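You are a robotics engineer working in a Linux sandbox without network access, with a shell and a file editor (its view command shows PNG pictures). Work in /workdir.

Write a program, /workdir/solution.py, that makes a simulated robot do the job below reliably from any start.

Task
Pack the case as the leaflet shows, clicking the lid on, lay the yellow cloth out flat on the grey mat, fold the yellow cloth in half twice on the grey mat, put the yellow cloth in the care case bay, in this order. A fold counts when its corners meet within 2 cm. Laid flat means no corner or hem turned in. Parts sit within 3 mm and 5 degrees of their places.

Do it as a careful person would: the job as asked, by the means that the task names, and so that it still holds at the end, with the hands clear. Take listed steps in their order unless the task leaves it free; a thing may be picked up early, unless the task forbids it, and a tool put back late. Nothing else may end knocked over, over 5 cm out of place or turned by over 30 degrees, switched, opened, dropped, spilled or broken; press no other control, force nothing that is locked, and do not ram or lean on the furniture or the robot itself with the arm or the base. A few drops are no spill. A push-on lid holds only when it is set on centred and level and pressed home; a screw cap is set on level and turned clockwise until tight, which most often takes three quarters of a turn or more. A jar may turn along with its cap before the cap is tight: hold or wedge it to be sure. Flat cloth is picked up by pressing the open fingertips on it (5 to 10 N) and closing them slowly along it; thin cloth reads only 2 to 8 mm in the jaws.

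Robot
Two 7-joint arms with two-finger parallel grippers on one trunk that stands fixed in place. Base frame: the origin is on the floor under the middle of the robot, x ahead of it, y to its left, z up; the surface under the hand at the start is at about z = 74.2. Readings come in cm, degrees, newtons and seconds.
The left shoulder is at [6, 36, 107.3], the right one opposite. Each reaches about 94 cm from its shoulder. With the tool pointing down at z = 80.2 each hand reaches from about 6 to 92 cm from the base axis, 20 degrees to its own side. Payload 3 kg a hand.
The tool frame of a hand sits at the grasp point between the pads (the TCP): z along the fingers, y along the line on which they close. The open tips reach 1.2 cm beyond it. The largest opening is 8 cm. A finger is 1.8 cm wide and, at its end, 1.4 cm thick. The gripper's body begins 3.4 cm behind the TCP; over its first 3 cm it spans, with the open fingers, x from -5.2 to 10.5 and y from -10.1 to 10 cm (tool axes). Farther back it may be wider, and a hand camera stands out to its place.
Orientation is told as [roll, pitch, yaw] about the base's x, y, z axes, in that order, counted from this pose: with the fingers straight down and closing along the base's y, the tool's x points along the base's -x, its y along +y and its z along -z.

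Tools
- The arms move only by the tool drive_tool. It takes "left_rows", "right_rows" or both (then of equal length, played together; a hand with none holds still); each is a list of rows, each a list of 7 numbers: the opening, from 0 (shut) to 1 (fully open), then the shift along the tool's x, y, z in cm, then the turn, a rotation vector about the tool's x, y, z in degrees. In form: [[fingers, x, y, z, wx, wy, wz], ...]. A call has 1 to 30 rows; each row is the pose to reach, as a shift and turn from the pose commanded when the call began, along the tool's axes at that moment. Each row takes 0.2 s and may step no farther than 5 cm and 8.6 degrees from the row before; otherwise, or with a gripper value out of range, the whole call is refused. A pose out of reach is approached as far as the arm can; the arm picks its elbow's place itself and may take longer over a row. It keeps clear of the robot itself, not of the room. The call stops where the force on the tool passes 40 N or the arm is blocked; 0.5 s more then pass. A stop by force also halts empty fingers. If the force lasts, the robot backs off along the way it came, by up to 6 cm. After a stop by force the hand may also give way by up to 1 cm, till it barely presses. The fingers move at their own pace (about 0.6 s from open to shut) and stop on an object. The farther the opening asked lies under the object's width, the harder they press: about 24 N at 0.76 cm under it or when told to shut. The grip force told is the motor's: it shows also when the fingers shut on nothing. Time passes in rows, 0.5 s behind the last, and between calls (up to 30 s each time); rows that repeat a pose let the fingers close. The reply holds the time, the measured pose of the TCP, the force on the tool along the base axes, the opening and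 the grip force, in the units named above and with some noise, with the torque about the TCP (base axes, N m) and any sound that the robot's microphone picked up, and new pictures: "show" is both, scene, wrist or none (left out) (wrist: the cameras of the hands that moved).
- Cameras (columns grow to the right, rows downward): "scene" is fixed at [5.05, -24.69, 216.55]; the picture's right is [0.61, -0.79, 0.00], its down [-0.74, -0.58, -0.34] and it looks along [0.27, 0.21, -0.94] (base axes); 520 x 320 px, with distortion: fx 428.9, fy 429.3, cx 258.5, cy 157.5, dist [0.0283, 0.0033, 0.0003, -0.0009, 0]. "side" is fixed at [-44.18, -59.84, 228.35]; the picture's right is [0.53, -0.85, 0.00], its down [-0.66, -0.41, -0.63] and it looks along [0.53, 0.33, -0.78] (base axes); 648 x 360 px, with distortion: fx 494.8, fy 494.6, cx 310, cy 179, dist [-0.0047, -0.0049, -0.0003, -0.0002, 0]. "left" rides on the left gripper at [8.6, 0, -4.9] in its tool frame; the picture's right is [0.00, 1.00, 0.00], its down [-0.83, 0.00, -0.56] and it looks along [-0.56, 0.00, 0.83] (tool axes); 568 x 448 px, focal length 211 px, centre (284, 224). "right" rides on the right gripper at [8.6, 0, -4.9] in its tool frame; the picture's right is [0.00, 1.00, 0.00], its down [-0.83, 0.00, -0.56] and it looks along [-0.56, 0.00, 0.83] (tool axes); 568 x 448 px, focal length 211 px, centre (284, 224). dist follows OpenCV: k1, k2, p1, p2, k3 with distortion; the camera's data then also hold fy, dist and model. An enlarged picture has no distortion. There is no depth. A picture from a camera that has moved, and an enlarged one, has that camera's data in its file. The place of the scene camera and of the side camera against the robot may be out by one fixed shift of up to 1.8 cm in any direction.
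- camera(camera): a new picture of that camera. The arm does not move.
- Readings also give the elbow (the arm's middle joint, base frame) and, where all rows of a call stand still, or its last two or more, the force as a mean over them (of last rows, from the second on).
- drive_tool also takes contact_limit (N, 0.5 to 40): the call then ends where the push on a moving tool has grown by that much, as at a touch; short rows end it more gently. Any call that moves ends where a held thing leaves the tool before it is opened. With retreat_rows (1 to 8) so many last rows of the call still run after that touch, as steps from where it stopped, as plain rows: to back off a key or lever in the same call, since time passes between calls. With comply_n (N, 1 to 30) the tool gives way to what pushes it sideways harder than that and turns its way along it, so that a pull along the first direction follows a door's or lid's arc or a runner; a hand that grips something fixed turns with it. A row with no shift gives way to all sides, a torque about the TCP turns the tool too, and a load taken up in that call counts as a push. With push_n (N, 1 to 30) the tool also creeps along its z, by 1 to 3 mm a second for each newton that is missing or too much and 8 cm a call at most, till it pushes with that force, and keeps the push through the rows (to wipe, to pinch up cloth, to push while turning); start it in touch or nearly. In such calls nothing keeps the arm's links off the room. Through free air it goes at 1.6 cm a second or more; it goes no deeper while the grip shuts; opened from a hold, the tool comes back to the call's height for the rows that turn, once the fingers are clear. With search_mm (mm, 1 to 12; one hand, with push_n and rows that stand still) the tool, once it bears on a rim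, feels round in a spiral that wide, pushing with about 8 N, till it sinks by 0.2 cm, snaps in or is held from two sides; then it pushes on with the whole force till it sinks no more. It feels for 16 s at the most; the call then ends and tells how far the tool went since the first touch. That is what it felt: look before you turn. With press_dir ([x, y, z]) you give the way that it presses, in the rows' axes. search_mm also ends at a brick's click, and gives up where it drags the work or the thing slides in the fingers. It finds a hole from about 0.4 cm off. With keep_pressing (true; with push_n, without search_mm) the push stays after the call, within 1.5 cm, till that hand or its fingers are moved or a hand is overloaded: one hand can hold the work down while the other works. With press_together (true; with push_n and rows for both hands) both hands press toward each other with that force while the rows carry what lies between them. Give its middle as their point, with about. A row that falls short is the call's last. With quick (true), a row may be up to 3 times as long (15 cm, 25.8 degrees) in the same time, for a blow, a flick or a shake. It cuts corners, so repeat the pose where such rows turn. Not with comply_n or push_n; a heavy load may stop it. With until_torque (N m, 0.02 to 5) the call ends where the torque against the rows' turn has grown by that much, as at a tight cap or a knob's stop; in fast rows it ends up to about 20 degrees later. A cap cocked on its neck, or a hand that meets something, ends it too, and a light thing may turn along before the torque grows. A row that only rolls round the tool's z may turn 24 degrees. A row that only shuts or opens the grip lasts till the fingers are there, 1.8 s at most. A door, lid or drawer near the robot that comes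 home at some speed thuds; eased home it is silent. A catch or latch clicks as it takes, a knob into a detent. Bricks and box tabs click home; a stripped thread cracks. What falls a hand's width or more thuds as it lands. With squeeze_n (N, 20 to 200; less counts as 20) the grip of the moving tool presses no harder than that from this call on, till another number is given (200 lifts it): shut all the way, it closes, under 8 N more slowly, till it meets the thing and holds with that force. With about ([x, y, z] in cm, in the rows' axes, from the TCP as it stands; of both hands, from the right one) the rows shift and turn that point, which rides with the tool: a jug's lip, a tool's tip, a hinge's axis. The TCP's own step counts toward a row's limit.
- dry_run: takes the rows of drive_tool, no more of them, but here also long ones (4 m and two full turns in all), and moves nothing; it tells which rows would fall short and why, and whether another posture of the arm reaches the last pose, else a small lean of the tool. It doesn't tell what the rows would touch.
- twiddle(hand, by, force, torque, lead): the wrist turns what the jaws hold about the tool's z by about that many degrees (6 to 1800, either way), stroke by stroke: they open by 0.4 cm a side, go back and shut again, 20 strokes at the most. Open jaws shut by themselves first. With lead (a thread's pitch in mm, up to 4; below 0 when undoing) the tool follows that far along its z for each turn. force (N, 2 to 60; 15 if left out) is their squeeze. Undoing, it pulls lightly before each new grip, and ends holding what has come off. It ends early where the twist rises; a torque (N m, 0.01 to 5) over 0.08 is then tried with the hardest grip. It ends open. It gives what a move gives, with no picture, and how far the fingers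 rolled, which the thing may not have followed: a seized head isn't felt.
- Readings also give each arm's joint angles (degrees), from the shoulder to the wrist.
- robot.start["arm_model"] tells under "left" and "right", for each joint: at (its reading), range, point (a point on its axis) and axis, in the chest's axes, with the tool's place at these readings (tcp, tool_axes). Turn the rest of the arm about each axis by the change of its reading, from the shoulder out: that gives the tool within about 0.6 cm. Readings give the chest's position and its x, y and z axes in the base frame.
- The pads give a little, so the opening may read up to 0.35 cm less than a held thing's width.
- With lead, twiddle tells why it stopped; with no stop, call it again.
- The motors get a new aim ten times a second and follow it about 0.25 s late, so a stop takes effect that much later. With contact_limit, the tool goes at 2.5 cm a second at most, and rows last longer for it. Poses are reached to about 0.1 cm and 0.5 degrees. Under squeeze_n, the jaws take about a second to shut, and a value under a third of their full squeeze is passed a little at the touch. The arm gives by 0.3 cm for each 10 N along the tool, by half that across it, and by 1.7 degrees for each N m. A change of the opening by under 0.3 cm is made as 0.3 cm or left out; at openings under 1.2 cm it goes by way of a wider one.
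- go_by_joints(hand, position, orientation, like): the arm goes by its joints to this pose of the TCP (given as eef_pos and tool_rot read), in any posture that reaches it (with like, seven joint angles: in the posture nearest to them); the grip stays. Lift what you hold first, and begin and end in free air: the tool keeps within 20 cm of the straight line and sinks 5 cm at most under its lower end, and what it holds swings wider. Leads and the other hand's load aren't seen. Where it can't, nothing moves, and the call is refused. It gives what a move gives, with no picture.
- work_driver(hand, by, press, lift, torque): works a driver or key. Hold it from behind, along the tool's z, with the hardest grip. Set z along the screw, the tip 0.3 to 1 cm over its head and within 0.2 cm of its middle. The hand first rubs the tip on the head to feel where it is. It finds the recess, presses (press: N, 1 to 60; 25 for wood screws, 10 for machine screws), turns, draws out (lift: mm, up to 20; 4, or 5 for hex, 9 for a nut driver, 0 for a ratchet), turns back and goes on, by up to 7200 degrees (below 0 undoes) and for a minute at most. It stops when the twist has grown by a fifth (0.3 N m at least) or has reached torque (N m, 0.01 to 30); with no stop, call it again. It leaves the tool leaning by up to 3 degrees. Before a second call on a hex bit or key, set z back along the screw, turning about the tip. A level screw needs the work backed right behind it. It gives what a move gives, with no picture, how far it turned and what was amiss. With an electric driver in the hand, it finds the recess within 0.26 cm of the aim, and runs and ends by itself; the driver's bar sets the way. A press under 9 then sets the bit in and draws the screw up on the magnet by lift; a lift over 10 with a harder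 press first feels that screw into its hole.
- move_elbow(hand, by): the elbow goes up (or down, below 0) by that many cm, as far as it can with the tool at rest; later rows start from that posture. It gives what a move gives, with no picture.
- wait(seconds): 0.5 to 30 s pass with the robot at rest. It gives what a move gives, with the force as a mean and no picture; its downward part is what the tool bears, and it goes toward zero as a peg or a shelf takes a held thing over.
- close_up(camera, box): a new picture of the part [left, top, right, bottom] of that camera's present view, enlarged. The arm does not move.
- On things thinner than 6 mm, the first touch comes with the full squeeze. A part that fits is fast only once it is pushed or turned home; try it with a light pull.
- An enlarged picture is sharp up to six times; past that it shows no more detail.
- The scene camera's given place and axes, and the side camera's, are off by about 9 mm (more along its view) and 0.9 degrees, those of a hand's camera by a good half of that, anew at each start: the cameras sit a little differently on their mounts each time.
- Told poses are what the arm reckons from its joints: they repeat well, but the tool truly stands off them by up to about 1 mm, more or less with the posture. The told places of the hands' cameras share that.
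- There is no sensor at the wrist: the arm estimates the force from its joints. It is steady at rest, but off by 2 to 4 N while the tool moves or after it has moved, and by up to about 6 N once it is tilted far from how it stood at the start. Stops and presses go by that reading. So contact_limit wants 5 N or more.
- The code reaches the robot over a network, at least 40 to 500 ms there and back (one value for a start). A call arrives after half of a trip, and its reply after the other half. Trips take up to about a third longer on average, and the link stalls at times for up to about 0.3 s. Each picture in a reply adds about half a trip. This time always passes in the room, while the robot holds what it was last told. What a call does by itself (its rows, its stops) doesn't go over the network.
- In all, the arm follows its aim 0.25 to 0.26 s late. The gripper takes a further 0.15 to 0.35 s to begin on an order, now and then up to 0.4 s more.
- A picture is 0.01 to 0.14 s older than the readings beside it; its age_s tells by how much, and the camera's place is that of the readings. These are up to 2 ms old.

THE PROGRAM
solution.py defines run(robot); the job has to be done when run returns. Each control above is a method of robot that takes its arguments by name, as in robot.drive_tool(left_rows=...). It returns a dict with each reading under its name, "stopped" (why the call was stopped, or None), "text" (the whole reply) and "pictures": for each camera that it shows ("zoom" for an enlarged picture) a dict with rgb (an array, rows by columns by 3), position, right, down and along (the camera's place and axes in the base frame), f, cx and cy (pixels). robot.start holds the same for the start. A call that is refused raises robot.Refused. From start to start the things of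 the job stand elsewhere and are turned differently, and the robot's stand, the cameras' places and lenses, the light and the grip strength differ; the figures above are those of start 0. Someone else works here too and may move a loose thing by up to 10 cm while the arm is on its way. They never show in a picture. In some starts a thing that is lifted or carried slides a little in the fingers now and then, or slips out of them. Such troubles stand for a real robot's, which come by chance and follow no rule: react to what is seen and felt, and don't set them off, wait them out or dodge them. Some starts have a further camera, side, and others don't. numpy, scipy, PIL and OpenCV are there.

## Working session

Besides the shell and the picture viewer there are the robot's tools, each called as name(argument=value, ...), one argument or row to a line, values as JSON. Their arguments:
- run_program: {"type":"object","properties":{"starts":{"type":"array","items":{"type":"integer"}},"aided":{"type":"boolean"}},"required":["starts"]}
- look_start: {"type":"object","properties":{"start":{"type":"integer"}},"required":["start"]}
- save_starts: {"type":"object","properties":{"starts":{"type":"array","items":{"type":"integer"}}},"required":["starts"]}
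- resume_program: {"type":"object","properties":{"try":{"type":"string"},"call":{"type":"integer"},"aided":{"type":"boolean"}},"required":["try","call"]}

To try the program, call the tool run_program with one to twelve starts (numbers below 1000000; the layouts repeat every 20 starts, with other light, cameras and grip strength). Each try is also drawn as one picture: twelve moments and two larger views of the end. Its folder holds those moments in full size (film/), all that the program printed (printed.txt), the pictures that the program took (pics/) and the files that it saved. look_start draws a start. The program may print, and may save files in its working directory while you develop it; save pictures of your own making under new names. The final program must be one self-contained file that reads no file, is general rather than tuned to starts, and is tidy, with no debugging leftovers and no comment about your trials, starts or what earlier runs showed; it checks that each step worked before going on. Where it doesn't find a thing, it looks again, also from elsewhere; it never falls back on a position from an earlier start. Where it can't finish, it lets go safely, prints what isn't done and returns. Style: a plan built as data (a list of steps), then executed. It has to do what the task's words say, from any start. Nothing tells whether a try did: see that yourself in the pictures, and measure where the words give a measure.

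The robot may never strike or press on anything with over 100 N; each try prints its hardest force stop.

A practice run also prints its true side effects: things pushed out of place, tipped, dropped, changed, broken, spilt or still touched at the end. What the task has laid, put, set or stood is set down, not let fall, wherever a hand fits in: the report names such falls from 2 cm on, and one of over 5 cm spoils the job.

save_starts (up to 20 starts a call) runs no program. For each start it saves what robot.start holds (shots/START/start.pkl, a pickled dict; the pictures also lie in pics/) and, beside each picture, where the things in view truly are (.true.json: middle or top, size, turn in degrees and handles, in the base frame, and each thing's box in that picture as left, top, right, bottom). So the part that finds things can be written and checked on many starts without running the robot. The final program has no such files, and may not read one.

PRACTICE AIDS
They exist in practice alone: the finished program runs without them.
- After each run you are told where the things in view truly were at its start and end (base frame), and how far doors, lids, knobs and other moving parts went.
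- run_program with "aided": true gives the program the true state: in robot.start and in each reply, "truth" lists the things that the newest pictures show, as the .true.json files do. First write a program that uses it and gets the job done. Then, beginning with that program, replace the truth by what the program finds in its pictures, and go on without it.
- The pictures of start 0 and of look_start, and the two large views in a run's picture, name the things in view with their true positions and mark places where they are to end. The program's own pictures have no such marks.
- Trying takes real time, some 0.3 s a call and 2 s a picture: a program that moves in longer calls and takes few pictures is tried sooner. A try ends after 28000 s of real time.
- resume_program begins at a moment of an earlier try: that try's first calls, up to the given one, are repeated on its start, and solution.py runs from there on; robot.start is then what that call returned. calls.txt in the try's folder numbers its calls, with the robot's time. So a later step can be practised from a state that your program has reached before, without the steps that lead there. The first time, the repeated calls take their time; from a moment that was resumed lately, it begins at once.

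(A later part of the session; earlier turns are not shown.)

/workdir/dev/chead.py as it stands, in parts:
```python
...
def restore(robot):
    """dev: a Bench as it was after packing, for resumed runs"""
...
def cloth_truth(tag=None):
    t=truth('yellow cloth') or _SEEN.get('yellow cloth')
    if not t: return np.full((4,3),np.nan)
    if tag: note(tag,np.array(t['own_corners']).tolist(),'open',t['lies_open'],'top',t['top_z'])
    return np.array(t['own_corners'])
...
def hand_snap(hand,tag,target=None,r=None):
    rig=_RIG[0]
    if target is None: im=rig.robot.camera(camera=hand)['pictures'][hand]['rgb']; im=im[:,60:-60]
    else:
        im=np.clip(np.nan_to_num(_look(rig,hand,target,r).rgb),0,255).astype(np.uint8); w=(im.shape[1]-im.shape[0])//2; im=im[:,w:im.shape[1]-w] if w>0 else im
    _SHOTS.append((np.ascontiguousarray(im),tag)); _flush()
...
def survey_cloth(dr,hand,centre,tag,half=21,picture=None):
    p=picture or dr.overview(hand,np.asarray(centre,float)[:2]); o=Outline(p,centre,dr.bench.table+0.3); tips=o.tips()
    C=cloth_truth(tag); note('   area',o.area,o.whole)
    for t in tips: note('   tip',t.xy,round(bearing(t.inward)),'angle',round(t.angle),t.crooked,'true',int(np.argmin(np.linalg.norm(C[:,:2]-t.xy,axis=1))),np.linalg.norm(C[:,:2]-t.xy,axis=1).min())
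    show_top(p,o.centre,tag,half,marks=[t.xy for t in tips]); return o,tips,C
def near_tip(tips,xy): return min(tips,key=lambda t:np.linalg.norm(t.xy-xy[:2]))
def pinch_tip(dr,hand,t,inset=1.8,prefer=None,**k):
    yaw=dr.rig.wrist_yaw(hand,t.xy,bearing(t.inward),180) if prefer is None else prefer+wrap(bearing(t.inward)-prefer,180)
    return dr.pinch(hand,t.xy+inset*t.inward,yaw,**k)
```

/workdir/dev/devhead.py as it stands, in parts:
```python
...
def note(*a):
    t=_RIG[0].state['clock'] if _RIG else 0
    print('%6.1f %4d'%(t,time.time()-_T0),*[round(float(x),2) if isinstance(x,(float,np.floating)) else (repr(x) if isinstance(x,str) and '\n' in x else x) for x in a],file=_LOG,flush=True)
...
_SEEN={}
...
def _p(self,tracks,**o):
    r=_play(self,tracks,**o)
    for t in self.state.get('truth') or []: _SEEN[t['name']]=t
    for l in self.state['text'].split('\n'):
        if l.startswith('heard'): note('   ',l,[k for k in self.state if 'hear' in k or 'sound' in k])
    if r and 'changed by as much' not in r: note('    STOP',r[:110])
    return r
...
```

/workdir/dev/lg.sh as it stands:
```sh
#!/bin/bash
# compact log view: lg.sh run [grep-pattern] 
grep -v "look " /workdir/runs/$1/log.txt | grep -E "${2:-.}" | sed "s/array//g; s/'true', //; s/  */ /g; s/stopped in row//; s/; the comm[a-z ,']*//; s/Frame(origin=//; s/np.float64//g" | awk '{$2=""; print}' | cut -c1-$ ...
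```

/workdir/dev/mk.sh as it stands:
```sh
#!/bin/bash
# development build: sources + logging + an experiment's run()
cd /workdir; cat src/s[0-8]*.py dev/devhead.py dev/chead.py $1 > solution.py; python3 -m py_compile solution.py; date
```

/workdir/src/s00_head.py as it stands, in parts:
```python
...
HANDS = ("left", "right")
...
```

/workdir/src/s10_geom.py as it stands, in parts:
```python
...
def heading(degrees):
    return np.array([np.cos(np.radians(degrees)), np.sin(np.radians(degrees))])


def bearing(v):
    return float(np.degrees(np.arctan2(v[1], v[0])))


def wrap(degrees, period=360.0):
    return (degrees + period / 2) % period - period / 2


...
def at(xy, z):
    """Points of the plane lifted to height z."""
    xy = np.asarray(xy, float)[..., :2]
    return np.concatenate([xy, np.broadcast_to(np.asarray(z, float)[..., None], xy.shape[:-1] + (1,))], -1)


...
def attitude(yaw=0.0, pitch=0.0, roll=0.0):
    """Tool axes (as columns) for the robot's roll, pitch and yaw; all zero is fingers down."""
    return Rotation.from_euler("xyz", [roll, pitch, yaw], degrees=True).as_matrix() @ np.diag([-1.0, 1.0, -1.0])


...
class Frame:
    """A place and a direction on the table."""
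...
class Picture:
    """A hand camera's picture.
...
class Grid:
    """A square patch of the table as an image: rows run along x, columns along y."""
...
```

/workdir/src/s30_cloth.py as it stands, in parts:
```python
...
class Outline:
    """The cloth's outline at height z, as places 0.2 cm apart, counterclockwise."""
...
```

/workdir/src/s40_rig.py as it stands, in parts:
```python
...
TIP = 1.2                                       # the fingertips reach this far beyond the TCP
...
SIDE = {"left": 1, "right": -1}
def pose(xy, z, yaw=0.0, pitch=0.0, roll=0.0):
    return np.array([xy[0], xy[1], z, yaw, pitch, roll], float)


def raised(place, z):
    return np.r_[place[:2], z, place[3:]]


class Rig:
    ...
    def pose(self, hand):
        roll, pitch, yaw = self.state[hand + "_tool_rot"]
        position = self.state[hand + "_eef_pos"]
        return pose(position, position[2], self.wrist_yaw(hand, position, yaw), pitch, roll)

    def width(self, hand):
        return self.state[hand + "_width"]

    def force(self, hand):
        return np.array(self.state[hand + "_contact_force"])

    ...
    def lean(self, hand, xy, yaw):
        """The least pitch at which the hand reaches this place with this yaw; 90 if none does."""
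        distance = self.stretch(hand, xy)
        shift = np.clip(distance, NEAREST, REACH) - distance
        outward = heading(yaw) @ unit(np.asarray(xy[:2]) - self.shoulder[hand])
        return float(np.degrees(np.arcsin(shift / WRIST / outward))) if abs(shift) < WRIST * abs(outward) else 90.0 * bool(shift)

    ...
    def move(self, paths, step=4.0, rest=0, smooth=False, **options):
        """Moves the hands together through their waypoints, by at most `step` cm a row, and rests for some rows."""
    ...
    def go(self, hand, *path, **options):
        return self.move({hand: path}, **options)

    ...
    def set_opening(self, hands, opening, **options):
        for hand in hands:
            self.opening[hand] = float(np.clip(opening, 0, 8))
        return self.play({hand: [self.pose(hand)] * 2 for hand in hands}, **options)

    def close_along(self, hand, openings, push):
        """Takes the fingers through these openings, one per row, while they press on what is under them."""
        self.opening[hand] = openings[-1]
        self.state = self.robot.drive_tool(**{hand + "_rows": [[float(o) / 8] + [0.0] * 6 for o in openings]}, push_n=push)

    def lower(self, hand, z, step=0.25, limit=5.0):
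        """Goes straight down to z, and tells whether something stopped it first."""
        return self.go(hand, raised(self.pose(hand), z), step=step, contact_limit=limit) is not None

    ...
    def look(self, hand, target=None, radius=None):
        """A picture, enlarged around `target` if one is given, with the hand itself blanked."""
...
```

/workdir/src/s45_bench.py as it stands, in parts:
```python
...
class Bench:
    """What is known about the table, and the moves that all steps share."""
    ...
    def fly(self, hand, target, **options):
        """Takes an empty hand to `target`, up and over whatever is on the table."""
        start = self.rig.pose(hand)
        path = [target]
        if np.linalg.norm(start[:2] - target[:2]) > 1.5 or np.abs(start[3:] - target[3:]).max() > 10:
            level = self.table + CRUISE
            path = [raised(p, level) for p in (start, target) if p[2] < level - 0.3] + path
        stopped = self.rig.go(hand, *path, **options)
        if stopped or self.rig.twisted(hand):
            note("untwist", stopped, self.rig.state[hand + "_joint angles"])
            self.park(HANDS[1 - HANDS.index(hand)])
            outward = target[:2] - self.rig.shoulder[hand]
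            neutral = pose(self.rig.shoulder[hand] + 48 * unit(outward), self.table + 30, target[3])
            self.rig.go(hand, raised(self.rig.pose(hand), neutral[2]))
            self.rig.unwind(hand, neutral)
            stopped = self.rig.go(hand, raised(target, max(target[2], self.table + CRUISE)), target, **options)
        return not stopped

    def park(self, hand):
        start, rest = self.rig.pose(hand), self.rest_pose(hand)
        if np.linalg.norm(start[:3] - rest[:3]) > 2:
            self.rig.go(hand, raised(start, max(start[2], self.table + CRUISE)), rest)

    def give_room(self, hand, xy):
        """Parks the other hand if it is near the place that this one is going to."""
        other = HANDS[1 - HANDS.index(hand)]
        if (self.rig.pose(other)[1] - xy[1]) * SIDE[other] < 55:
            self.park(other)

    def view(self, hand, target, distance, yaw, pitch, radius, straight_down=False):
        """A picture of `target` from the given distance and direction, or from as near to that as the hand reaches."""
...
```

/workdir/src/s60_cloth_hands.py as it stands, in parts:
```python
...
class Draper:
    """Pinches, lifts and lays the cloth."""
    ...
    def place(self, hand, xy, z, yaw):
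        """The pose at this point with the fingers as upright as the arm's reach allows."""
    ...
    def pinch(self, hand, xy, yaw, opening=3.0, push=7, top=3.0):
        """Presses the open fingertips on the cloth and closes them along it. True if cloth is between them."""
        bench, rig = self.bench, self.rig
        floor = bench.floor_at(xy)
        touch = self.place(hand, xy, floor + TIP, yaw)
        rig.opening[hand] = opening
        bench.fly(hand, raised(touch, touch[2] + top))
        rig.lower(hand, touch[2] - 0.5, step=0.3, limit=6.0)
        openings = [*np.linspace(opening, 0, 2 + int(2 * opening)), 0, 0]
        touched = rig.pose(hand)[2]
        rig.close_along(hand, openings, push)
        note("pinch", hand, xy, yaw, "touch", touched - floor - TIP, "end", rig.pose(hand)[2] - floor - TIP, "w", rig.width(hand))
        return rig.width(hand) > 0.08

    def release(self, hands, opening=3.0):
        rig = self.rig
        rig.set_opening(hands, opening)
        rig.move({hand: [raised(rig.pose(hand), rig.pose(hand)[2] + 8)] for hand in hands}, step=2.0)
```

```bash
cd /workdir; dev/lg.sh 016_start0 . 250
```

```text
283.1  restored 009_start0 ([50.92, -3.45]), yaw=0.0)
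287.1  heap [[55.6, 42.4, 74.1], [55.5, 33.3, 74.1], [69.1, 23.7, 74.1], [48.5, 27.6, 74.1]] open 0.3 top 79.9
287.1  area 251.56 True
287.1  tip [49.33 24.28] 28 angle 128 0.42 true 3 3.43
287.1  tip [58.94 17.59] 77 angle 122 0.25 true 2 11.86
287.1  tip [69.05 23.99] -179 angle 89 0.14 true 2 0.3
287.1  tip [61.87 37.36] -4 angle 205 1.21 true 1 7.56
287.1  tip [61.85 40.33] -157 angle 149 1.13 true 0 6.59
287.1  tip [61.15 42.76] -146 angle 101 0.71 true 0 5.57
287.1  tip [55.82 44.52] -53 angle 61 0.25 true 0 2.13
287.1  tip [54.97 39.34] 2 angle 168 0.67 true 0 3.13
287.1  tip [56.3 33.3] 49 angle 74 1.27 true 1 0.8
287.1  tip [57.7 32.32] -70 angle 112 1.4 true 1 2.41
287.1  tip [54.33 29.96] -151 angle 16 0.1 true 1 3.54
287.1  tip [48.89 27.69] -27 angle 103 0.33 true 3 0.4
297.1  pinch left [67.25 23.95] 1.29 touch 0.15 end 0.13 w 0.2
304.7  hung [[53.8, -12.2, 74.3], [48.3, -6.5, 85.0], [51.0, -13.4, 111.0], [47.9, -8.1, 84.8]] open 0.12 top 111.0
304.7  0.2
317.1  laid [[52.8, -9.8, 74.3], [51.3, 8.5, 74.3], [50.9, 20.5, 76.6], [51.5, 11.1, 74.3]] open 0.36 top 77.1
```

View /workdir/runs/016_start0/shots.png

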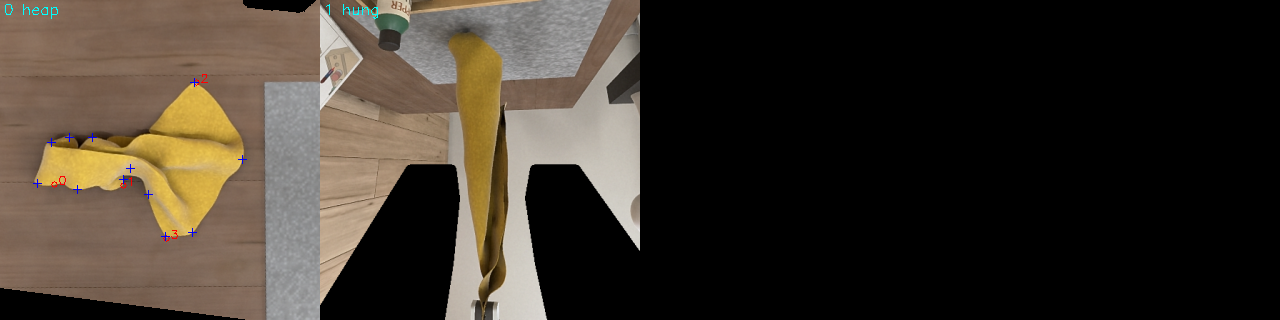

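```bash
cd /workdir && ls runs/016_start0/film runs/016_start0/pics | tr '\n' ' '; tail -16 runs/016_start0/calls.txt
```

```text
runs/016_start0/film: 00_281s.png 01_281s.png 02_283s.png 03_283s.png 04_283s.png 05_304s.png 06_304s.png 07_321s.png 08_321s.png 09_321s.png 10_326s.png 11_326s.png  runs/016_start0/pics: 186_scene.json 186_scene.png 188_zoom.json 188_zoom.png 196_zoom.json 196_zoom.png 202_zoom.json 202_zoom.png 151 283.1 s drive_tool
152 283.3 s camera
153 287.1 s drive_tool
154 287.2 s close_up
155 289.8 s drive_tool
156 292.9 s drive_tool
157 297.1 s drive_tool
158 303.8 s drive_tool
159 304.7 s drive_tool
160 308.2 s drive_tool
161 308.4 s close_up
162 312.0 s drive_tool
163 317.1 s drive_tool
164 321.0 s drive_tool
165 325.2 s drive_tool
166 325.4 s close_up
```

View /workdir/runs/016_start0/film.png

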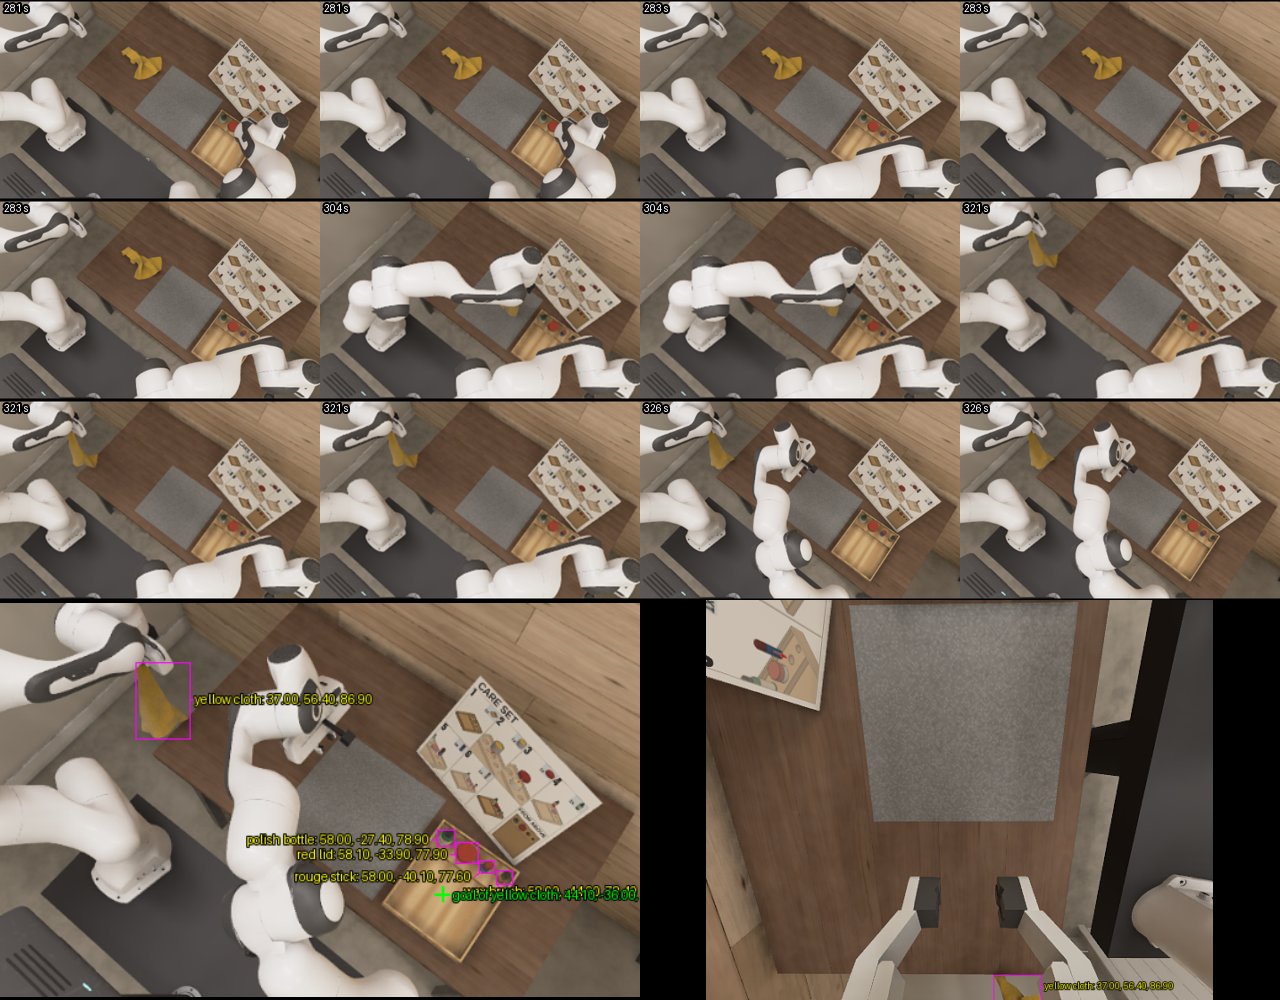

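```bash
cd /workdir && python3 - <<'E'
p='/workdir/src/s45_bench.py'; s=open(p).read()
s=s.replace('''        other = HANDS[1 - HANDS.index(hand)]
        if (self.rig.pose(other)[1] - xy[1]) * SIDE[other] < 55:''','''        other = HANDS[1 - HANDS.index(hand)]
        if self.rig.opening[other] and (self.rig.pose(other)[1] - xy[1]) * SIDE[other] < 55:''')
s=s.replace('"""Parks the other hand if it is near the place that this one is going to."""','"""Parks the other hand if it is open and near the place that this one is going to."""')
open(p,'w').write(s)
E
cat > dev/c1.py <<'E'
TRY='009_start0'
def run(robot):
    bench=restore(robot); rig=bench.rig; dr=Draper(bench); M=bench.mat.origin; T=bench.table
    p=bench.view('right',at(M+[0,2],T),36,90,22,24,True); survey_cloth(dr,'right',M+[0,8],'cone',picture=p)
    p=bench.view('right',at(M+[0,10],T),30,90,-10,14); hand_snap('right','near',at(M+[0,10],T),14)
E
dev/mk.sh dev/c1.py
```

```text
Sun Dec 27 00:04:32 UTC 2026
```

resume_program(
  try="016_start0",
  call=163,
  aided=true,
)

```text
start 0: the program ran to its end; ended at 326 s after 6 calls; force stops 0; side effects: care cloth is still touched; picture: runs/017_start0/film.png
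truly, at the start (base frame, cm): polish bottle middle [37.8, 37.2, 78.4], turned -79.0 degrees; wax tin middle [44.9, 41.0, 75.8], turned 169.0 degrees; rouge stick middle [46.4, 23.5, 77.0], turned -100.0 degrees; wax brush middle [54.3, 19.7, 77.8], turned 28.0 degrees; red lid middle [35.2, 18.0, 74.6], turned -126.0 degrees; yellow cloth middle [58.6, 31.5, 75.8], its own corners [[55.6, 42.4, 74.1], [55.5, 33.3, 74.1], [69.1, 23.7, 74.1], [48.5, 27.6, 74.1]], 30% lying open; grey mat top [51.0, -3.5, 74.2], turned -90.0 degrees; care case bay top [44.1, -36.0, 74.6], turned -90.0 degrees; pine care case middle [48.0, -36.0, 75.7], turned -90.0 degrees; leaflet middle [79.4, -28.9, 87.3], turned -107.0 degrees
truly, at the end (base frame, cm): polish bottle middle [58.0, -27.4, 78.9], turned -80.0 degrees; rouge stick middle [58.0, -40.1, 77.6], turned -100.0 degrees; wax brush middle [58.0, -44.9, 78.4], turned -22.0 degrees; red lid middle [58.1, -33.9, 77.9], turned -126.0 degrees; yellow cloth middle [52.3, 9.4, 75.0], its own corners [[52.9, -9.7, 74.3], [51.3, 8.5, 74.3], [50.9, 20.4, 76.6], [51.5, 11.2, 74.3]], 36% lying open; grey mat top [51.0, -3.5, 74.2], turned -90.0 degrees; pine care case middle [48.0, -36.0, 75.7], turned -90.0 degrees; leaflet middle [79.4, -28.9, 87.3], turned -107.0 degrees
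```

```bash
cd /workdir; dev/lg.sh 017_start0 . 250
```

```text
317.1  restored 009_start0 ([50.92, -3.45]), yaw=0.0)
322.4  cone [[52.8, -9.7, 74.3], [51.3, 8.5, 74.3], [50.8, 20.5, 76.6], [51.5, 11.1, 74.3]] open 0.36 top 77.1
322.4  area 287.18 True
322.4  tip [46.4 -3.88] 23 angle 124 0.16 true 0 8.65
322.4  tip [52.89 -9.4 ] 93 angle 87 0.07 true 0 0.32
322.4  tip [53.22 23.76] -106 angle 59 0.89 true 2 4.07
322.4  tip [49.07 21.83] -46 angle 90 0.73 true 2 2.18
```

View /workdir/runs/017_start0/shots.png

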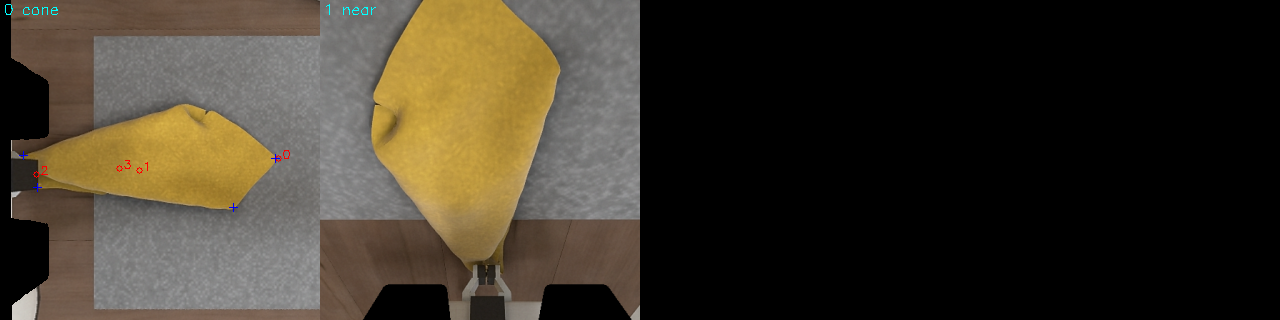

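```bash
cd /workdir && cat >> dev/chead.py <<'E'
def pair(dr,mid,z,span,yaws=(-90,90)):
    return {h:dr.place(h,np.asarray(mid)+[0,SIDE[h]*span/2],z,y) for h,y in zip(HANDS,yaws)}
def through(rig,*stations,**k):
    return rig.move({h:[s[h] for s in stations] for h in stations[0]},**k)
def two_lay(dr,span,way,end_yaws=(-90,90),drop=26.,tag=''):
    rig,bench=dr.rig,dr.bench; T=bench.mat_top; M=bench.mat.origin+[0,2]
    up={h:raised(rig.pose(h),T+14) for h in HANDS}
    r=through(rig,up,pair(dr,M-[way*14,0],T+drop+5,span),step=3,smooth=True,rest=2); cloth_truth('hung '+tag); note(r,[rig.width(h) for h in HANDS],[rig.force(h) for h in HANDS])
    r=through(rig,pair(dr,M-[way*14,0],T+drop+1,span),pair(dr,M+[way*8,0],T+4.5,span,end_yaws),pair(dr,M+[way*11.7,0],T+TIP+.4,span,end_yaws),step=3,smooth=True,rest=1); cloth_truth('laid '+tag); note(r,[rig.width(h) for h in HANDS])
E
cat > dev/c1.py <<'E'
TRY='009_start0'
def run(robot):
    bench=restore(robot); rig=bench.rig; dr=Draper(bench); M=bench.mat.origin; T=bench.table
    p=bench.view('right',at(M+[0,2],T),36,90,22,24,True); o,tips,C=survey_cloth(dr,'right',M+[0,8],'cone',picture=p)
    if not pinch_tip(dr,'right',near_tip(tips,np.array([46.4,-3.9])),prefer=90): return
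    span=np.linalg.norm(rig.pose('left')[:2]-rig.pose('right')[:2]); note('span',span)
    two_lay(dr,span-1,1,drop=23)
    dr.release(HANDS)
    o,tips,C=survey_cloth(dr,'right',M,'first')
E
dev/mk.sh dev/c1.py
```

```text
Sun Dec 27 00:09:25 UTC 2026
```

resume_program(
  try="016_start0",
  call=163,
  aided=true,
)

```text
start 0: the program ran to its end; ended at 357 s after 17 calls; force stops 2, the hardest at 40 N; side effects: none; picture: runs/018_start0/film.png
truly, at the start (base frame, cm): polish bottle middle [37.8, 37.2, 78.4], turned -79.0 degrees; wax tin middle [44.9, 41.0, 75.8], turned 169.0 degrees; rouge stick middle [46.4, 23.5, 77.0], turned -100.0 degrees; wax brush middle [54.3, 19.7, 77.8], turned 28.0 degrees; red lid middle [35.2, 18.0, 74.6], turned -126.0 degrees; yellow cloth middle [58.6, 31.5, 75.8], its own corners [[55.6, 42.4, 74.1], [55.5, 33.3, 74.1], [69.1, 23.7, 74.1], [48.5, 27.6, 74.1]], 30% lying open; grey mat top [51.0, -3.5, 74.2], turned -90.0 degrees; care case bay top [44.1, -36.0, 74.6], turned -90.0 degrees; pine care case middle [48.0, -36.0, 75.7], turned -90.0 degrees; leaflet middle [79.4, -28.9, 87.3], turned -107.0 degrees
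truly, at the end (base frame, cm): polish bottle middle [58.1, -27.4, 78.9], turned -79.0 degrees; wax tin middle [58.2, -34.0, 76.4], turned -51.0 degrees; rouge stick middle [58.1, -40.2, 77.6], turned -100.0 degrees; wax brush middle [58.1, -45.0, 78.4], turned -21.0 degrees; red lid middle [58.2, -34.0, 77.9], turned -135.0 degrees; yellow cloth middle [44.8, 33.4, 75.1], its own corners [[36.1, 48.8, 74.1], [41.5, 29.2, 74.1], [63.8, 29.1, 75.3], [42.6, 26.6, 74.1]], 44% lying open; grey mat top [51.0, -3.5, 74.2], turned -90.0 degrees; care case bay top [44.2, -36.0, 74.6], turned -90.0 degrees; leaflet middle [79.4, -28.9, 87.3], turned -107.0 degrees
```

```bash
cd /workdir; dev/lg.sh 018_start0 . 250
```

```text
317.1  restored 009_start0 ([50.92, -3.45]), yaw=0.0)
322.4  cone [[52.8, -9.7, 74.3], [51.3, 8.5, 74.3], [50.8, 20.5, 76.6], [51.5, 11.1, 74.3]] open 0.36 top 77.1
322.4  area 287.04 True
322.4  tip [46.32 -3.7 ] 23 angle 124 0.16 true 0 8.83
322.4  tip [52.9 -9.39] 93 angle 87 0.08 true 0 0.33
322.4  tip [53.26 23.67] -104 angle 56 0.86 true 2 4.01
322.4  tip [49.19 21.85] -45 angle 91 0.75 true 2 2.1
323.9  STOP right hand out of reach, approached as far as the arm can
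323.9  untwist right hand out of reach, approached as far as the arm can [13.3, 25.2, 37.3, 97.6, -25.0, 80.1, -22.3]
337.8  pinch right [47.97 -2.99] 23.31 touch 0.02 end 0.01 w 1.75
337.8  span 59.44
343.2  hung [[36.4, 49.8, 74.1], [38.8, 28.1, 76.2], [36.9, 26.0, 102.4], [39.5, 26.2, 76.2]] open 0.23 top 102.4
343.2  None [0.2, 0.0] [([ 0., 1., -1.]), ([-0.6, 1.6, -0.4])]
346.8  STOP 14 (right hand): the force on the tool passed its limit at 40 N (the readings are from after th
346.8  laid [[36.1, 48.8, 74.1], [41.5, 29.2, 74.1], [58.0, 25.8, 79.2], [42.6, 26.6, 74.1]] open 0.42 top 79.2
346.8  14 (right hand): the force on the tool passed its limit at 40 N (the readings are from after the stop)[0.2, 0.56]
357.1  first [[36.1, 48.8, 74.1], [41.5, 29.2, 74.1], [63.8, 29.1, 75.3], [42.6, 26.6, 74.1]] open 0.44 top 77.8
357.1  area 15.48 False
357.1  tip [50.85 26.27] -176 angle 9 0.13 true 3 8.26
357.1  tip [39.39 25.95] -12 angle 24 0.97 true 3 3.27
```

View /workdir/runs/018_start0/shots.png

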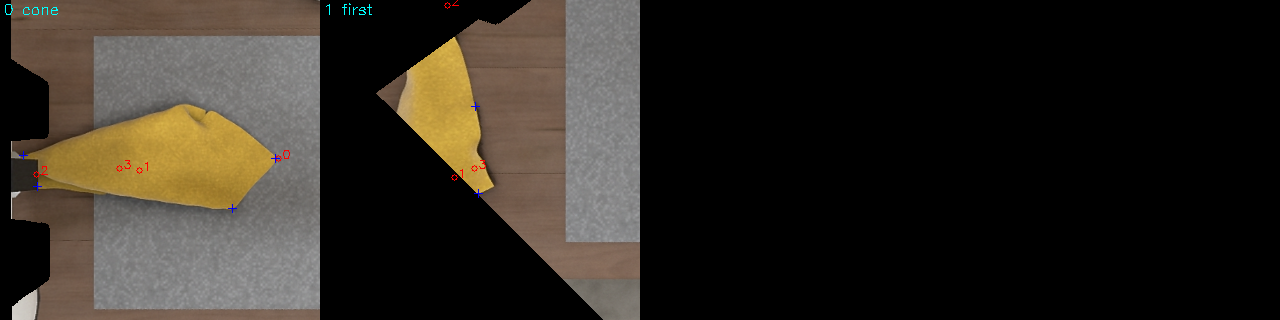

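```bash
cd /workdir && cat > dev/c2.py <<'E'
def dry(rig,targets):
    rows={}
    for h,t in targets.items():
        b=rig.pose(h); axes=attitude(*b[3:]); path=np.linspace(b,t,13)[1:]
        rows[h+'_rows']=[[0.4,*((p[:3]-b[:3])@axes).tolist(),*Rotation.from_matrix(axes.T@attitude(*p[3:])).as_rotvec(degrees=True).tolist()] for p in path]
    return rig.robot.dry_run(**rows)
def run(robot):
    bench=Bench(robot); rig=bench.rig; bench.table=74.; dr=Draper(bench)
    first=True
    for X,Y in ((40,-6),(66,-6),(50,-16)):
      for yl,yr in ((-90,90),(-135,135),(-45,45),(0,0),(-90,0),(-90,45),(-90,135),(-90,180),(-180,180)):
        rig.move(pair(dr,(X,Y),90,40,(yl,yr)) and {h:[p] for h,p in pair(dr,(X,Y),90,40,(yl,yr)).items()},rest=1)
        r=rig.move({h:[p] for h,p in pair(dr,(X,Y),90,8,(yl,yr)).items()},step=2)
        note(X,Y,yl,yr,'gap',rig.pose('left')[1]-rig.pose('right')[1],[l[:200] for l in rig.state['text'].split('\n') if 'reach' in l or 'stopped' in l] if first else '',rig.state['left_joint angles'],rig.state['right_joint angles'])
        if first: note(rig.state['text']); note(dry(rig,pair(dr,(X,Y),90,8,(yl,yr)))['text'])
        first=False
        rig.move({h:[p] for h,p in pair(dr,(X,Y),90,40,(yl,yr)).items()})
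E
dev/mk.sh dev/c2.py
```

```text
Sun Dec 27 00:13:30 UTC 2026
```

run_program(
  starts=[0],
)

```text
start 0: the program ran to its end; ended at 186 s after 82 calls; force stops 16, the hardest at 60 N; side effects: none; picture: runs/019_start0/film.png
truly, at the start (base frame, cm): polish bottle middle [37.8, 37.2, 78.4], turned -79.0 degrees; wax tin middle [44.9, 41.0, 75.8], turned 169.0 degrees; rouge stick middle [46.4, 23.5, 77.0], turned -100.0 degrees; wax brush middle [54.3, 19.7, 77.8], turned 28.0 degrees; red lid middle [35.2, 18.0, 74.6], turned -126.0 degrees; yellow cloth middle [58.6, 31.5, 75.8], its own corners [[55.6, 42.4, 74.1], [55.5, 33.3, 74.1], [69.1, 23.7, 74.1], [48.5, 27.6, 74.1]], 30% lying open; grey mat top [51.0, -3.5, 74.2], turned -90.0 degrees; care case bay top [44.1, -36.0, 74.6], turned -90.0 degrees; pine care case middle [48.0, -36.0, 75.7], turned -90.0 degrees; leaflet middle [79.4, -28.9, 87.3], turned -107.0 degrees
truly, at the end (base frame, cm): polish bottle middle [37.8, 37.2, 78.4], turned -79.0 degrees; wax tin middle [44.9, 41.0, 75.8], turned 169.0 degrees; rouge stick middle [46.4, 23.5, 77.0], turned -100.0 degrees; wax brush middle [54.3, 19.7, 77.8], turned 28.0 degrees; red lid middle [35.2, 18.0, 74.6], turned -126.0 degrees; yellow cloth middle [58.6, 31.5, 75.8], its own corners [[55.6, 42.4, 74.1], [55.5, 33.3, 74.1], [69.1, 23.7, 74.1], [48.5, 27.6, 74.1]], 30% lying open; grey mat top [51.0, -3.5, 74.2], turned -90.0 degrees; care case bay top [44.1, -36.0, 74.6], turned -90.0 degrees; pine care case middle [48.0, -36.0, 75.7], turned -90.0 degrees; leaflet middle [79.4, -28.9, 87.3], turned -107.0 degrees
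```

```bash
cd /workdir; dev/lg.sh 019_start0 "gap|reach:|row" 1500 | grep -v STOP
```

```text
6.9  40 -6 -90 90 gap 10.4 ['left hand out of reach, approached as far as the arm can: row 8 (row 8: the arm would meet the other arm; short by 1.6 cm and 0.0 degrees)'] [28.2, 7.6, 18.0, 138.7, -3.7, 33.5, -40.8] [85.1, -3.8, -48.9, 151.5, -4.7, 30.8, -49.6]
6.9  "clock: 6.9\nleft_eef_pos: [40.06, 0.02, 89.86]\nleft_tool_rot: [0.2, -0.7, -89.9]\nleft_contact_force: [-0.7, 13.9, 0.9]\nleft_wrist_torque: [-0.71, 0.05, -0.15]\nleft_width: 7.99\nleft_grasp_force: 0.1\nleft_joint angles: [28.2, 7.6, 18.0, 138.7, -3.7, 33.5, -40.8]\nleft_elbow: [15.3, 28.1, 137.59]\nleft hand out of reach, approached as far as the arm can: row 8 (row 8: the arm would meet the other arm; short by 1.6 cm and 0.0 degrees)\nright_eef_pos: [39.97, -10.38, 89.86]\nright_tool_rot: [0.1, -0.5, 89.8]\nright_contact_force: [0.2, -13.1, -2.1]\nright_wrist_torque: [0.47, -0.07, 0.11]\nright_width: 7.99\nright_grasp_force: 0.1\nright_joint angles: [85.1, -3.8, -48.9, 151.5, -4.7, 30.8, -49.6]\nright_elbow: [12.51, -33.19, 139.19]\nleft joints allow a turn about the tool's z of: [170.0, -10.0]\nright joints allow a turn about the tool's z of: [10.0, -200.0]\nchest position: [0.01, -0.01, 107.3]\nchest axes: [[1.0, 0.0, -0.0001], [0.0, 1.0, 0.0002], [0.0001, -0.0002, 1.0]]"
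6.9  every row is in reach
13.3  40 -6 -135 135 gap 15.4 [29.2, 6.2, 15.2, 140.9, 0.2, 32.0, -86.7] [97.1, -11.2, -67.8, 154.4, -16.0, 30.4, -86.8]
20.7  40 -6 -45 45 gap 15.78 [22.1, 6.1, 22.4, 141.2, -2.5, 33.0, -0.7] [69.2, -6.3, -37.6, 155.2, -5.3, 29.8, -10.2]
26.5  40 -6 0 0 gap 20.07 [16.8, 3.5, 25.6, 144.8, 0.9, 30.1, 42.6] [55.9, -8.1, -27.3, 157.5, -1.8, 29.0, 31.5]
34.5  40 -6 -90 0 gap 14.86 [23.6, 6.5, 20.8, 141.0, 0.2, 31.0, -45.3] [97.0, -11.2, -67.4, 154.5, -15.6, 30.2, 44.4]
40.8  40 -6 -90 45 gap 11.39 [24.8, 8.0, 21.7, 137.9, -5.3, 34.9, -39.6] [111.2, -15.7, -79.4, 151.5, -28.0, 34.8, 10.8]
48.1  40 -6 -90 135 gap 12.73 [23.9, 7.6, 22.1, 138.3, -5.1, 35.1, -39.7] [116.6, -37.9, -87.2, 148.9, -54.6, 49.0, -61.7]
54.1  40 -6 -90 180 gap 15.31 [22.4, 6.7, 22.2, 140.4, -3.6, 33.7, -41.8] [115.7, -47.1, -88.0, 148.7, -62.2, 55.6, -103.5]
61.1  40 -6 -180 180 gap 20.16 [27.2, 4.0, 15.4, 143.5, -0.7, 33.1, -136.3] [109.8, -47.7, -86.0, 151.0, -62.8, 56.0, -105.4]
68.3  66 -6 -90 90 gap 13.68 [30.2, 36.4, 0.2, 91.8, -0.4, 51.9, -59.5] [148.0, -51.5, -116.0, 102.2, -52.6, 62.3, -38.7]
74.4  66 -6 -135 135 gap 15.75 [22.5, 36.6, 7.7, 92.4, -3.8, 50.6, -100.2] [144.1, -57.4, -110.9, 101.7, -58.2, 65.1, -78.2]
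83.1  66 -6 -45 45 gap 15.51 [-3.4, 45.2, 40.8, 90.4, -32.1, 56.3, -0.7] [148.1, -48.9, -119.0, 103.3, -48.7, 58.0, 1.1]
89.2  66 -6 0 0 gap 19.68 [-1.8, 39.9, 34.5, 95.5, -24.3, 50.4, 42.2] [148.4, -44.3, -123.5, 105.2, -41.0, 54.0, 43.9]
96.7  66 -6 -90 0 gap 14.98 [-7.8, 48.8, 47.4, 89.4, -37.3, 57.9, -39.9] [151.6, -45.2, -124.2, 103.2, -42.3, 54.8, 45.9]
102.9  66 -6 -90 45 gap 9.85 [-2.1, 49.5, 45.3, 85.3, -37.6, 61.3, -39.0] [151.3, -50.4, -118.4, 100.8, -50.3, 61.2, 5.7]
110.2  66 -6 -90 135 gap 12.21 [-4.6, 47.8, 45.6, 88.6, -37.3, 59.8, -38.9] [145.4, -59.7, -108.6, 100.5, -61.3, 68.8, -79.6]
116.3  66 -6 -90 180 gap 15.15 [-5.9, 47.1, 45.0, 89.8, -36.5, 58.6, -40.2] [142.2, -64.2, -105.1, 100.6, -65.4, 71.6, -124.0]
123.5  66 -6 -180 180 gap 19.94 [-16.8, 53.3, 57.7, 91.7, -48.6, 62.9, -125.8] [138.9, -63.6, -104.9, 102.5, -65.4, 70.7, -125.2]
131.0  50 -16 -90 90 gap 12.76 [2.1, 38.5, 49.3, 106.1, -36.3, 53.0, -21.5] [109.5, -39.9, -94.7, 140.8, -55.5, 51.0, -34.6]
137.2  50 -16 -135 135 gap 15.36 [-5.3, 41.4, 55.4, 108.5, -41.1, 51.2, -61.1] [106.8, -48.6, -94.2, 139.9, -60.3, 55.4, -74.2]
144.8  50 -16 -45 45 gap 15.63 [4.2, 33.9, 43.6, 110.0, -30.0, 46.7, 15.3] [109.1, -31.0, -97.1, 141.9, -45.6, 44.1, 0.4]
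150.7  50 -16 0 0 gap 20.16 [7.2, 28.8, 37.5, 114.1, -22.3, 42.8, 58.0] [105.6, -21.1, -97.1, 144.7, -32.0, 36.7, 35.9]
157.9  50 -16 -90 0 gap 14.92 [0.8, 37.0, 48.0, 108.2, -33.7, 48.8, -24.1] [112.0, -20.2, -99.8, 143.6, -30.7, 37.0, 38.7]
164.0  50 -16 -90 45 gap 12.77 [3.9, 37.1, 47.1, 106.3, -34.0, 52.0, -22.8] [111.7, -28.2, -97.5, 141.8, -43.5, 43.2, 2.9]
171.4  50 -16 -90 135 gap 12.3 [4.6, 37.4, 46.4, 105.6, -33.6, 52.2, -23.1] [109.7, -45.8, -93.9, 139.8, -59.8, 55.6, -76.3]
177.7  50 -16 -90 180 gap 15.23 [2.4, 36.4, 46.8, 108.1, -33.6, 50.2, -24.0] [107.6, -53.2, -93.3, 139.3, -65.5, 60.8, -119.9]
184.9  50 -16 -180 180 gap 20.07 [-10.5, 42.4, 59.6, 110.6, -44.7, 54.5, -108.5] [103.5, -52.6, -92.3, 140.3, -65.0, 61.0, -122.5]
```

```bash
cd /workdir && python3 - <<'E'
p='/workdir/src/s45_bench.py'; s=open(p).read()
s=s.replace('''            self.park(HANDS[1 - HANDS.index(hand)])
''','''            self.give_room(hand, (0, -100 * SIDE[hand]))
''')
open(p,'w').write(s)
p='/workdir/dev/devhead.py'; s=open(p).read()
s=s.replace("note('    STOP',r[:110])","note('    STOP',r[:110],self.state.get(r))")
open(p,'w').write(s)
p='/workdir/src/s60_cloth_hands.py'; s=open(p).read()
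s=s.replace('''        return rig.width(hand) > 0.08
''','''        rig.go(hand, raised(rig.pose(hand), rig.pose(hand)[2] + 0.8), step=0.8, rest=2)
        note("   width", rig.width(hand))
        return rig.width(hand) > 0.08
''')
open(p,'w').write(s)
E
cat > dev/c1.py <<'E'
TRY='009_start0'
def run(robot):
    bench=restore(robot); rig=bench.rig; dr=Draper(bench); M=bench.mat.origin; T=bench.table
    bench.fly('right',pose(M+[0,-5],T+30,90,15),rest=1); p=rig.look('right',at(M+[0,4],T),22); o,tips,C=survey_cloth(dr,'right',M+[0,8],'cone',picture=p)
    if not pinch_tip(dr,'right',near_tip(tips,np.array([46.4,-3.9])),prefer=90): return
    span=np.linalg.norm(rig.pose('left')[:2]-rig.pose('right')[:2]); note('span',span)
    assert span<29
    two_lay(dr,span-1,1,drop=23)
    dr.release(HANDS)
    o,tips,C=survey_cloth(dr,'right',M,'first')
E
sed -i 's/self.give_room(hand, (0, -100 \* SIDE\[hand\]))/self.give_room(hand, (0, -100 * SIDE[hand]))/' src/s45_bench.py; grep -n "give_room" src/s45_bench.py; dev/mk.sh dev/c1.py
```

```text
56:            self.give_room(hand, (0, -100 * SIDE[hand]))
69:    def give_room(self, hand, xy):
81:        self.give_room(hand, place)
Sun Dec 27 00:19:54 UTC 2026
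```

resume_program(
  try="016_start0",
  call=163,
  aided=true,
)

```text
start 0: the program ran to its end; ended at 338 s after 7 calls; force stops 0; side effects: care cloth is still touched; picture: runs/020_start0/film.png
truly, at the start (base frame, cm): polish bottle middle [37.8, 37.2, 78.4], turned -79.0 degrees; wax tin middle [44.9, 41.0, 75.8], turned 169.0 degrees; rouge stick middle [46.4, 23.5, 77.0], turned -100.0 degrees; wax brush middle [54.3, 19.7, 77.8], turned 28.0 degrees; red lid middle [35.2, 18.0, 74.6], turned -126.0 degrees; yellow cloth middle [58.6, 31.5, 75.8], its own corners [[55.6, 42.4, 74.1], [55.5, 33.3, 74.1], [69.1, 23.7, 74.1], [48.5, 27.6, 74.1]], 30% lying open; grey mat top [51.0, -3.5, 74.2], turned -90.0 degrees; care case bay top [44.1, -36.0, 74.6], turned -90.0 degrees; pine care case middle [48.0, -36.0, 75.7], turned -90.0 degrees; leaflet middle [79.4, -28.9, 87.3], turned -107.0 degrees
truly, at the end (base frame, cm): polish bottle middle [58.0, -27.4, 78.9], turned -80.0 degrees; wax tin middle [58.1, -33.9, 76.4], turned -42.0 degrees; rouge stick middle [58.0, -40.1, 77.6], turned -100.0 degrees; wax brush middle [58.0, -44.9, 78.4], turned -22.0 degrees; red lid middle [58.1, -33.9, 77.9], turned -126.0 degrees; yellow cloth middle [52.3, 9.4, 74.9], its own corners [[53.1, -9.9, 74.3], [51.3, 8.5, 74.3], [50.8, 20.4, 76.6], [51.5, 11.2, 74.3]], 36% lying open; grey mat top [51.0, -3.5, 74.2], turned -90.0 degrees; care case bay top [44.1, -36.0, 74.6], turned -90.0 degrees; pine care case middle [48.0, -36.0, 75.7], turned -90.0 degrees; leaflet middle [79.4, -28.9, 87.3], turned -107.0 degrees
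```

```bash
cd /workdir; dev/lg.sh 020_start0 . 250
```

```text
317.1  restored 009_start0 ([50.92, -3.45]), yaw=0.0)
321.2  cone [[52.9, -9.7, 74.3], [51.3, 8.5, 74.3], [50.8, 20.5, 76.6], [51.5, 11.2, 74.3]] open 0.36 top 77.1
321.2  area 288.59 False
321.2  tip [46.48 -3.47] 22 angle 127 0.19 true 0 8.95
321.2  tip [52.84 -9.43] 93 angle 87 0.07 true 0 0.27
321.2  tip [53.1 24.14] -114 angle 75 1.01 true 2 4.3
321.2  tip [48.88 22.74] -41 angle 93 0.33 true 2 2.95
336.9  pinch right [48.15 -2.8 ] 21.75 touch 0.22 end 0.15 w 0.02
338.2  width 0.0
```

View /workdir/runs/020_start0/shots.png

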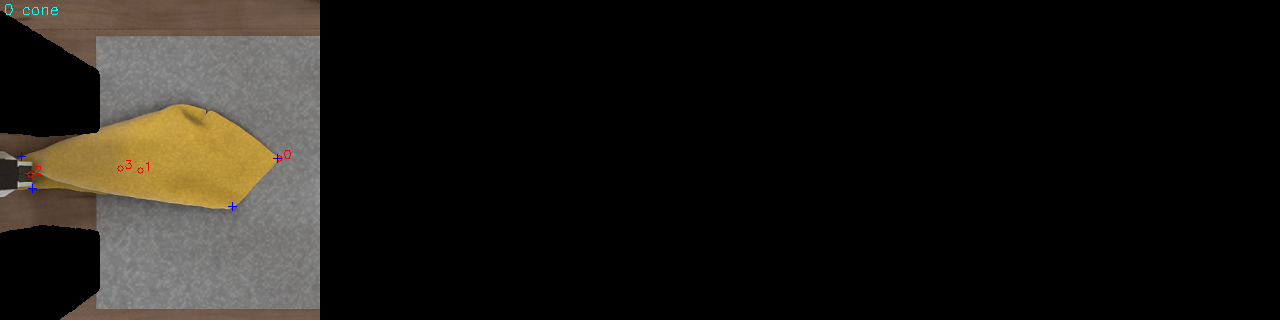

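```bash
cd /workdir && cat >> dev/chead.py <<'E'
def which(robot):
    for s in range(20):
        d=pickle.load(open('/workdir/shots/%d/start.pkl'%s,'rb'))
        if np.abs(np.array(d['left_eef_pos'])-robot.start['left_eef_pos']).max()<.05 and np.abs(np.array(d['right_eef_pos'])-robot.start['right_eef_pos']).max()<.05: return s
def quick_bench(robot):
    """dev: a Bench from the truth, without calibration"""
    bench=Bench(robot); T={x['name']:x for x in robot.start['truth']}
    bench.table=74.; bench.mat=Frame(np.array(T['grey mat']['top'][:2]),0.); bench.case=Frame(bench.mat.origin+[-3,-32.5],0.)
    _SEEN.update(T)
    for h in HANDS:
        p=Picture(robot.start['pictures'][h]); v=Grid(bench.mat.origin,14,1).view(p,74.2).reshape(-1,3)
        if np.isfinite(v[:,0]).sum()>50: bench.rig.grey[h]=np.nanmedian(v,0)
        bench.rig.mount[h]=np.full(6,1e-6)
    return bench
E
cat > dev/c3.py <<'E'
V={ # along bisector / along edge, inset, direction, opening, push, rows per cm
'c18':('bis',1.8,0,3,7,2),'c25':('bis',2.5,0,4.5,7,2),'i3':('bis',4.5,0,3,7,2),'i5':('bis',4.5,0,5,7,2),
'i3s':('bis',4.5,0,3,10,5),'i5w':('bis',4.5,0,5,4,2),'clip4':('edge',1.7,90,4,7,2),'clip3':('edge',1.2,90,3,7,2),
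'edge4':('edge',1.1,0,4,7,2),'diag5':('bis',2.2,90,5,7,2),'i4h':('bis',4.5,0,4,14,2),'c15':('bis',1.4,0,3.2,5,1)}
def run(robot):
    s=which(robot); bench=quick_bench(robot); rig=bench.rig; dr=Draper(bench); M=bench.mat.origin; T=bench.table
    bench.park('right'); names=list(V); k=[0,1,3,4,5,6,7,10,12,13,16,17].index(s)
    for j in range(4):
        name=names[(k+j*3+(j>1))%12]; kind,inset,ang,opening,push,rate=V[name]
        C=cloth_truth(); bench.fly('left',pose(C[2,:2]-[1,0],T+14,0,np.clip(rig.lean('left',C[2],0),-10,30)),rest=1)
        p=rig.look('left',C[2]-[3,0,0],9); o=Outline(p,C[2],T+.2,12); C=cloth_truth()
        t=near_tip(o.tips(),C[2]); off=np.linalg.norm(t.xy-C[2,:2])
        if off>1.6: note('no tip',off); break
        t.xy=C[2,:2]
        if kind=='bis': xy=t.xy+inset*t.inward; d=bearing(t.inward)+ang
        else:
            e=heading(bearing(t.inward)+45); n=heading(bearing(t.inward)-45); xy=t.xy+4.5*e+inset*n; d=bearing(n)+ang
        yaw=wrap(d,180)
        touch=dr.place('left',xy,T+TIP,yaw); rig.opening['left']=opening
        bench.fly('left',raised(touch,touch[2]+1.2)); rig.lower('left',touch[2]-.5,step=.3,limit=6.); z0=rig.pose('left')[2]-touch[2]
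        rig.close_along('left',[*np.linspace(opening,0,2+int(rate*opening)),0,0],push); w0=rig.width('left'); z1=rig.pose('left')[2]-touch[2]; f=rig.force('left')[2]
        rig.go('left',raised(rig.pose('left'),touch[2]+2.5),step=1,rest=2); w=rig.width('left'); C1=cloth_truth()
        hand_snap('left',name+' w%.2f'%w,rig.pose('left')[:3],4.5)
        note('RES',name,'angle',round(t.angle),'z',z0,z1,'F',f,'w',w0,w,'corner',C1[2]-C[2],'grip',rig.state['left_grasp_force'])
        rig.go('left',raised(rig.pose('left'),touch[2]+.5),step=1); rig.set_opening(['left'],opening); rig.go('left',raised(rig.pose('left'),touch[2]+6),step=2,rest=1)
        note('    after',cloth_truth()[2]-C[2]); hand_snap('left','after',at(xy,T),6)
E
dev/mk.sh dev/c3.py
```

```text
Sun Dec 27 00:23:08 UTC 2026
```

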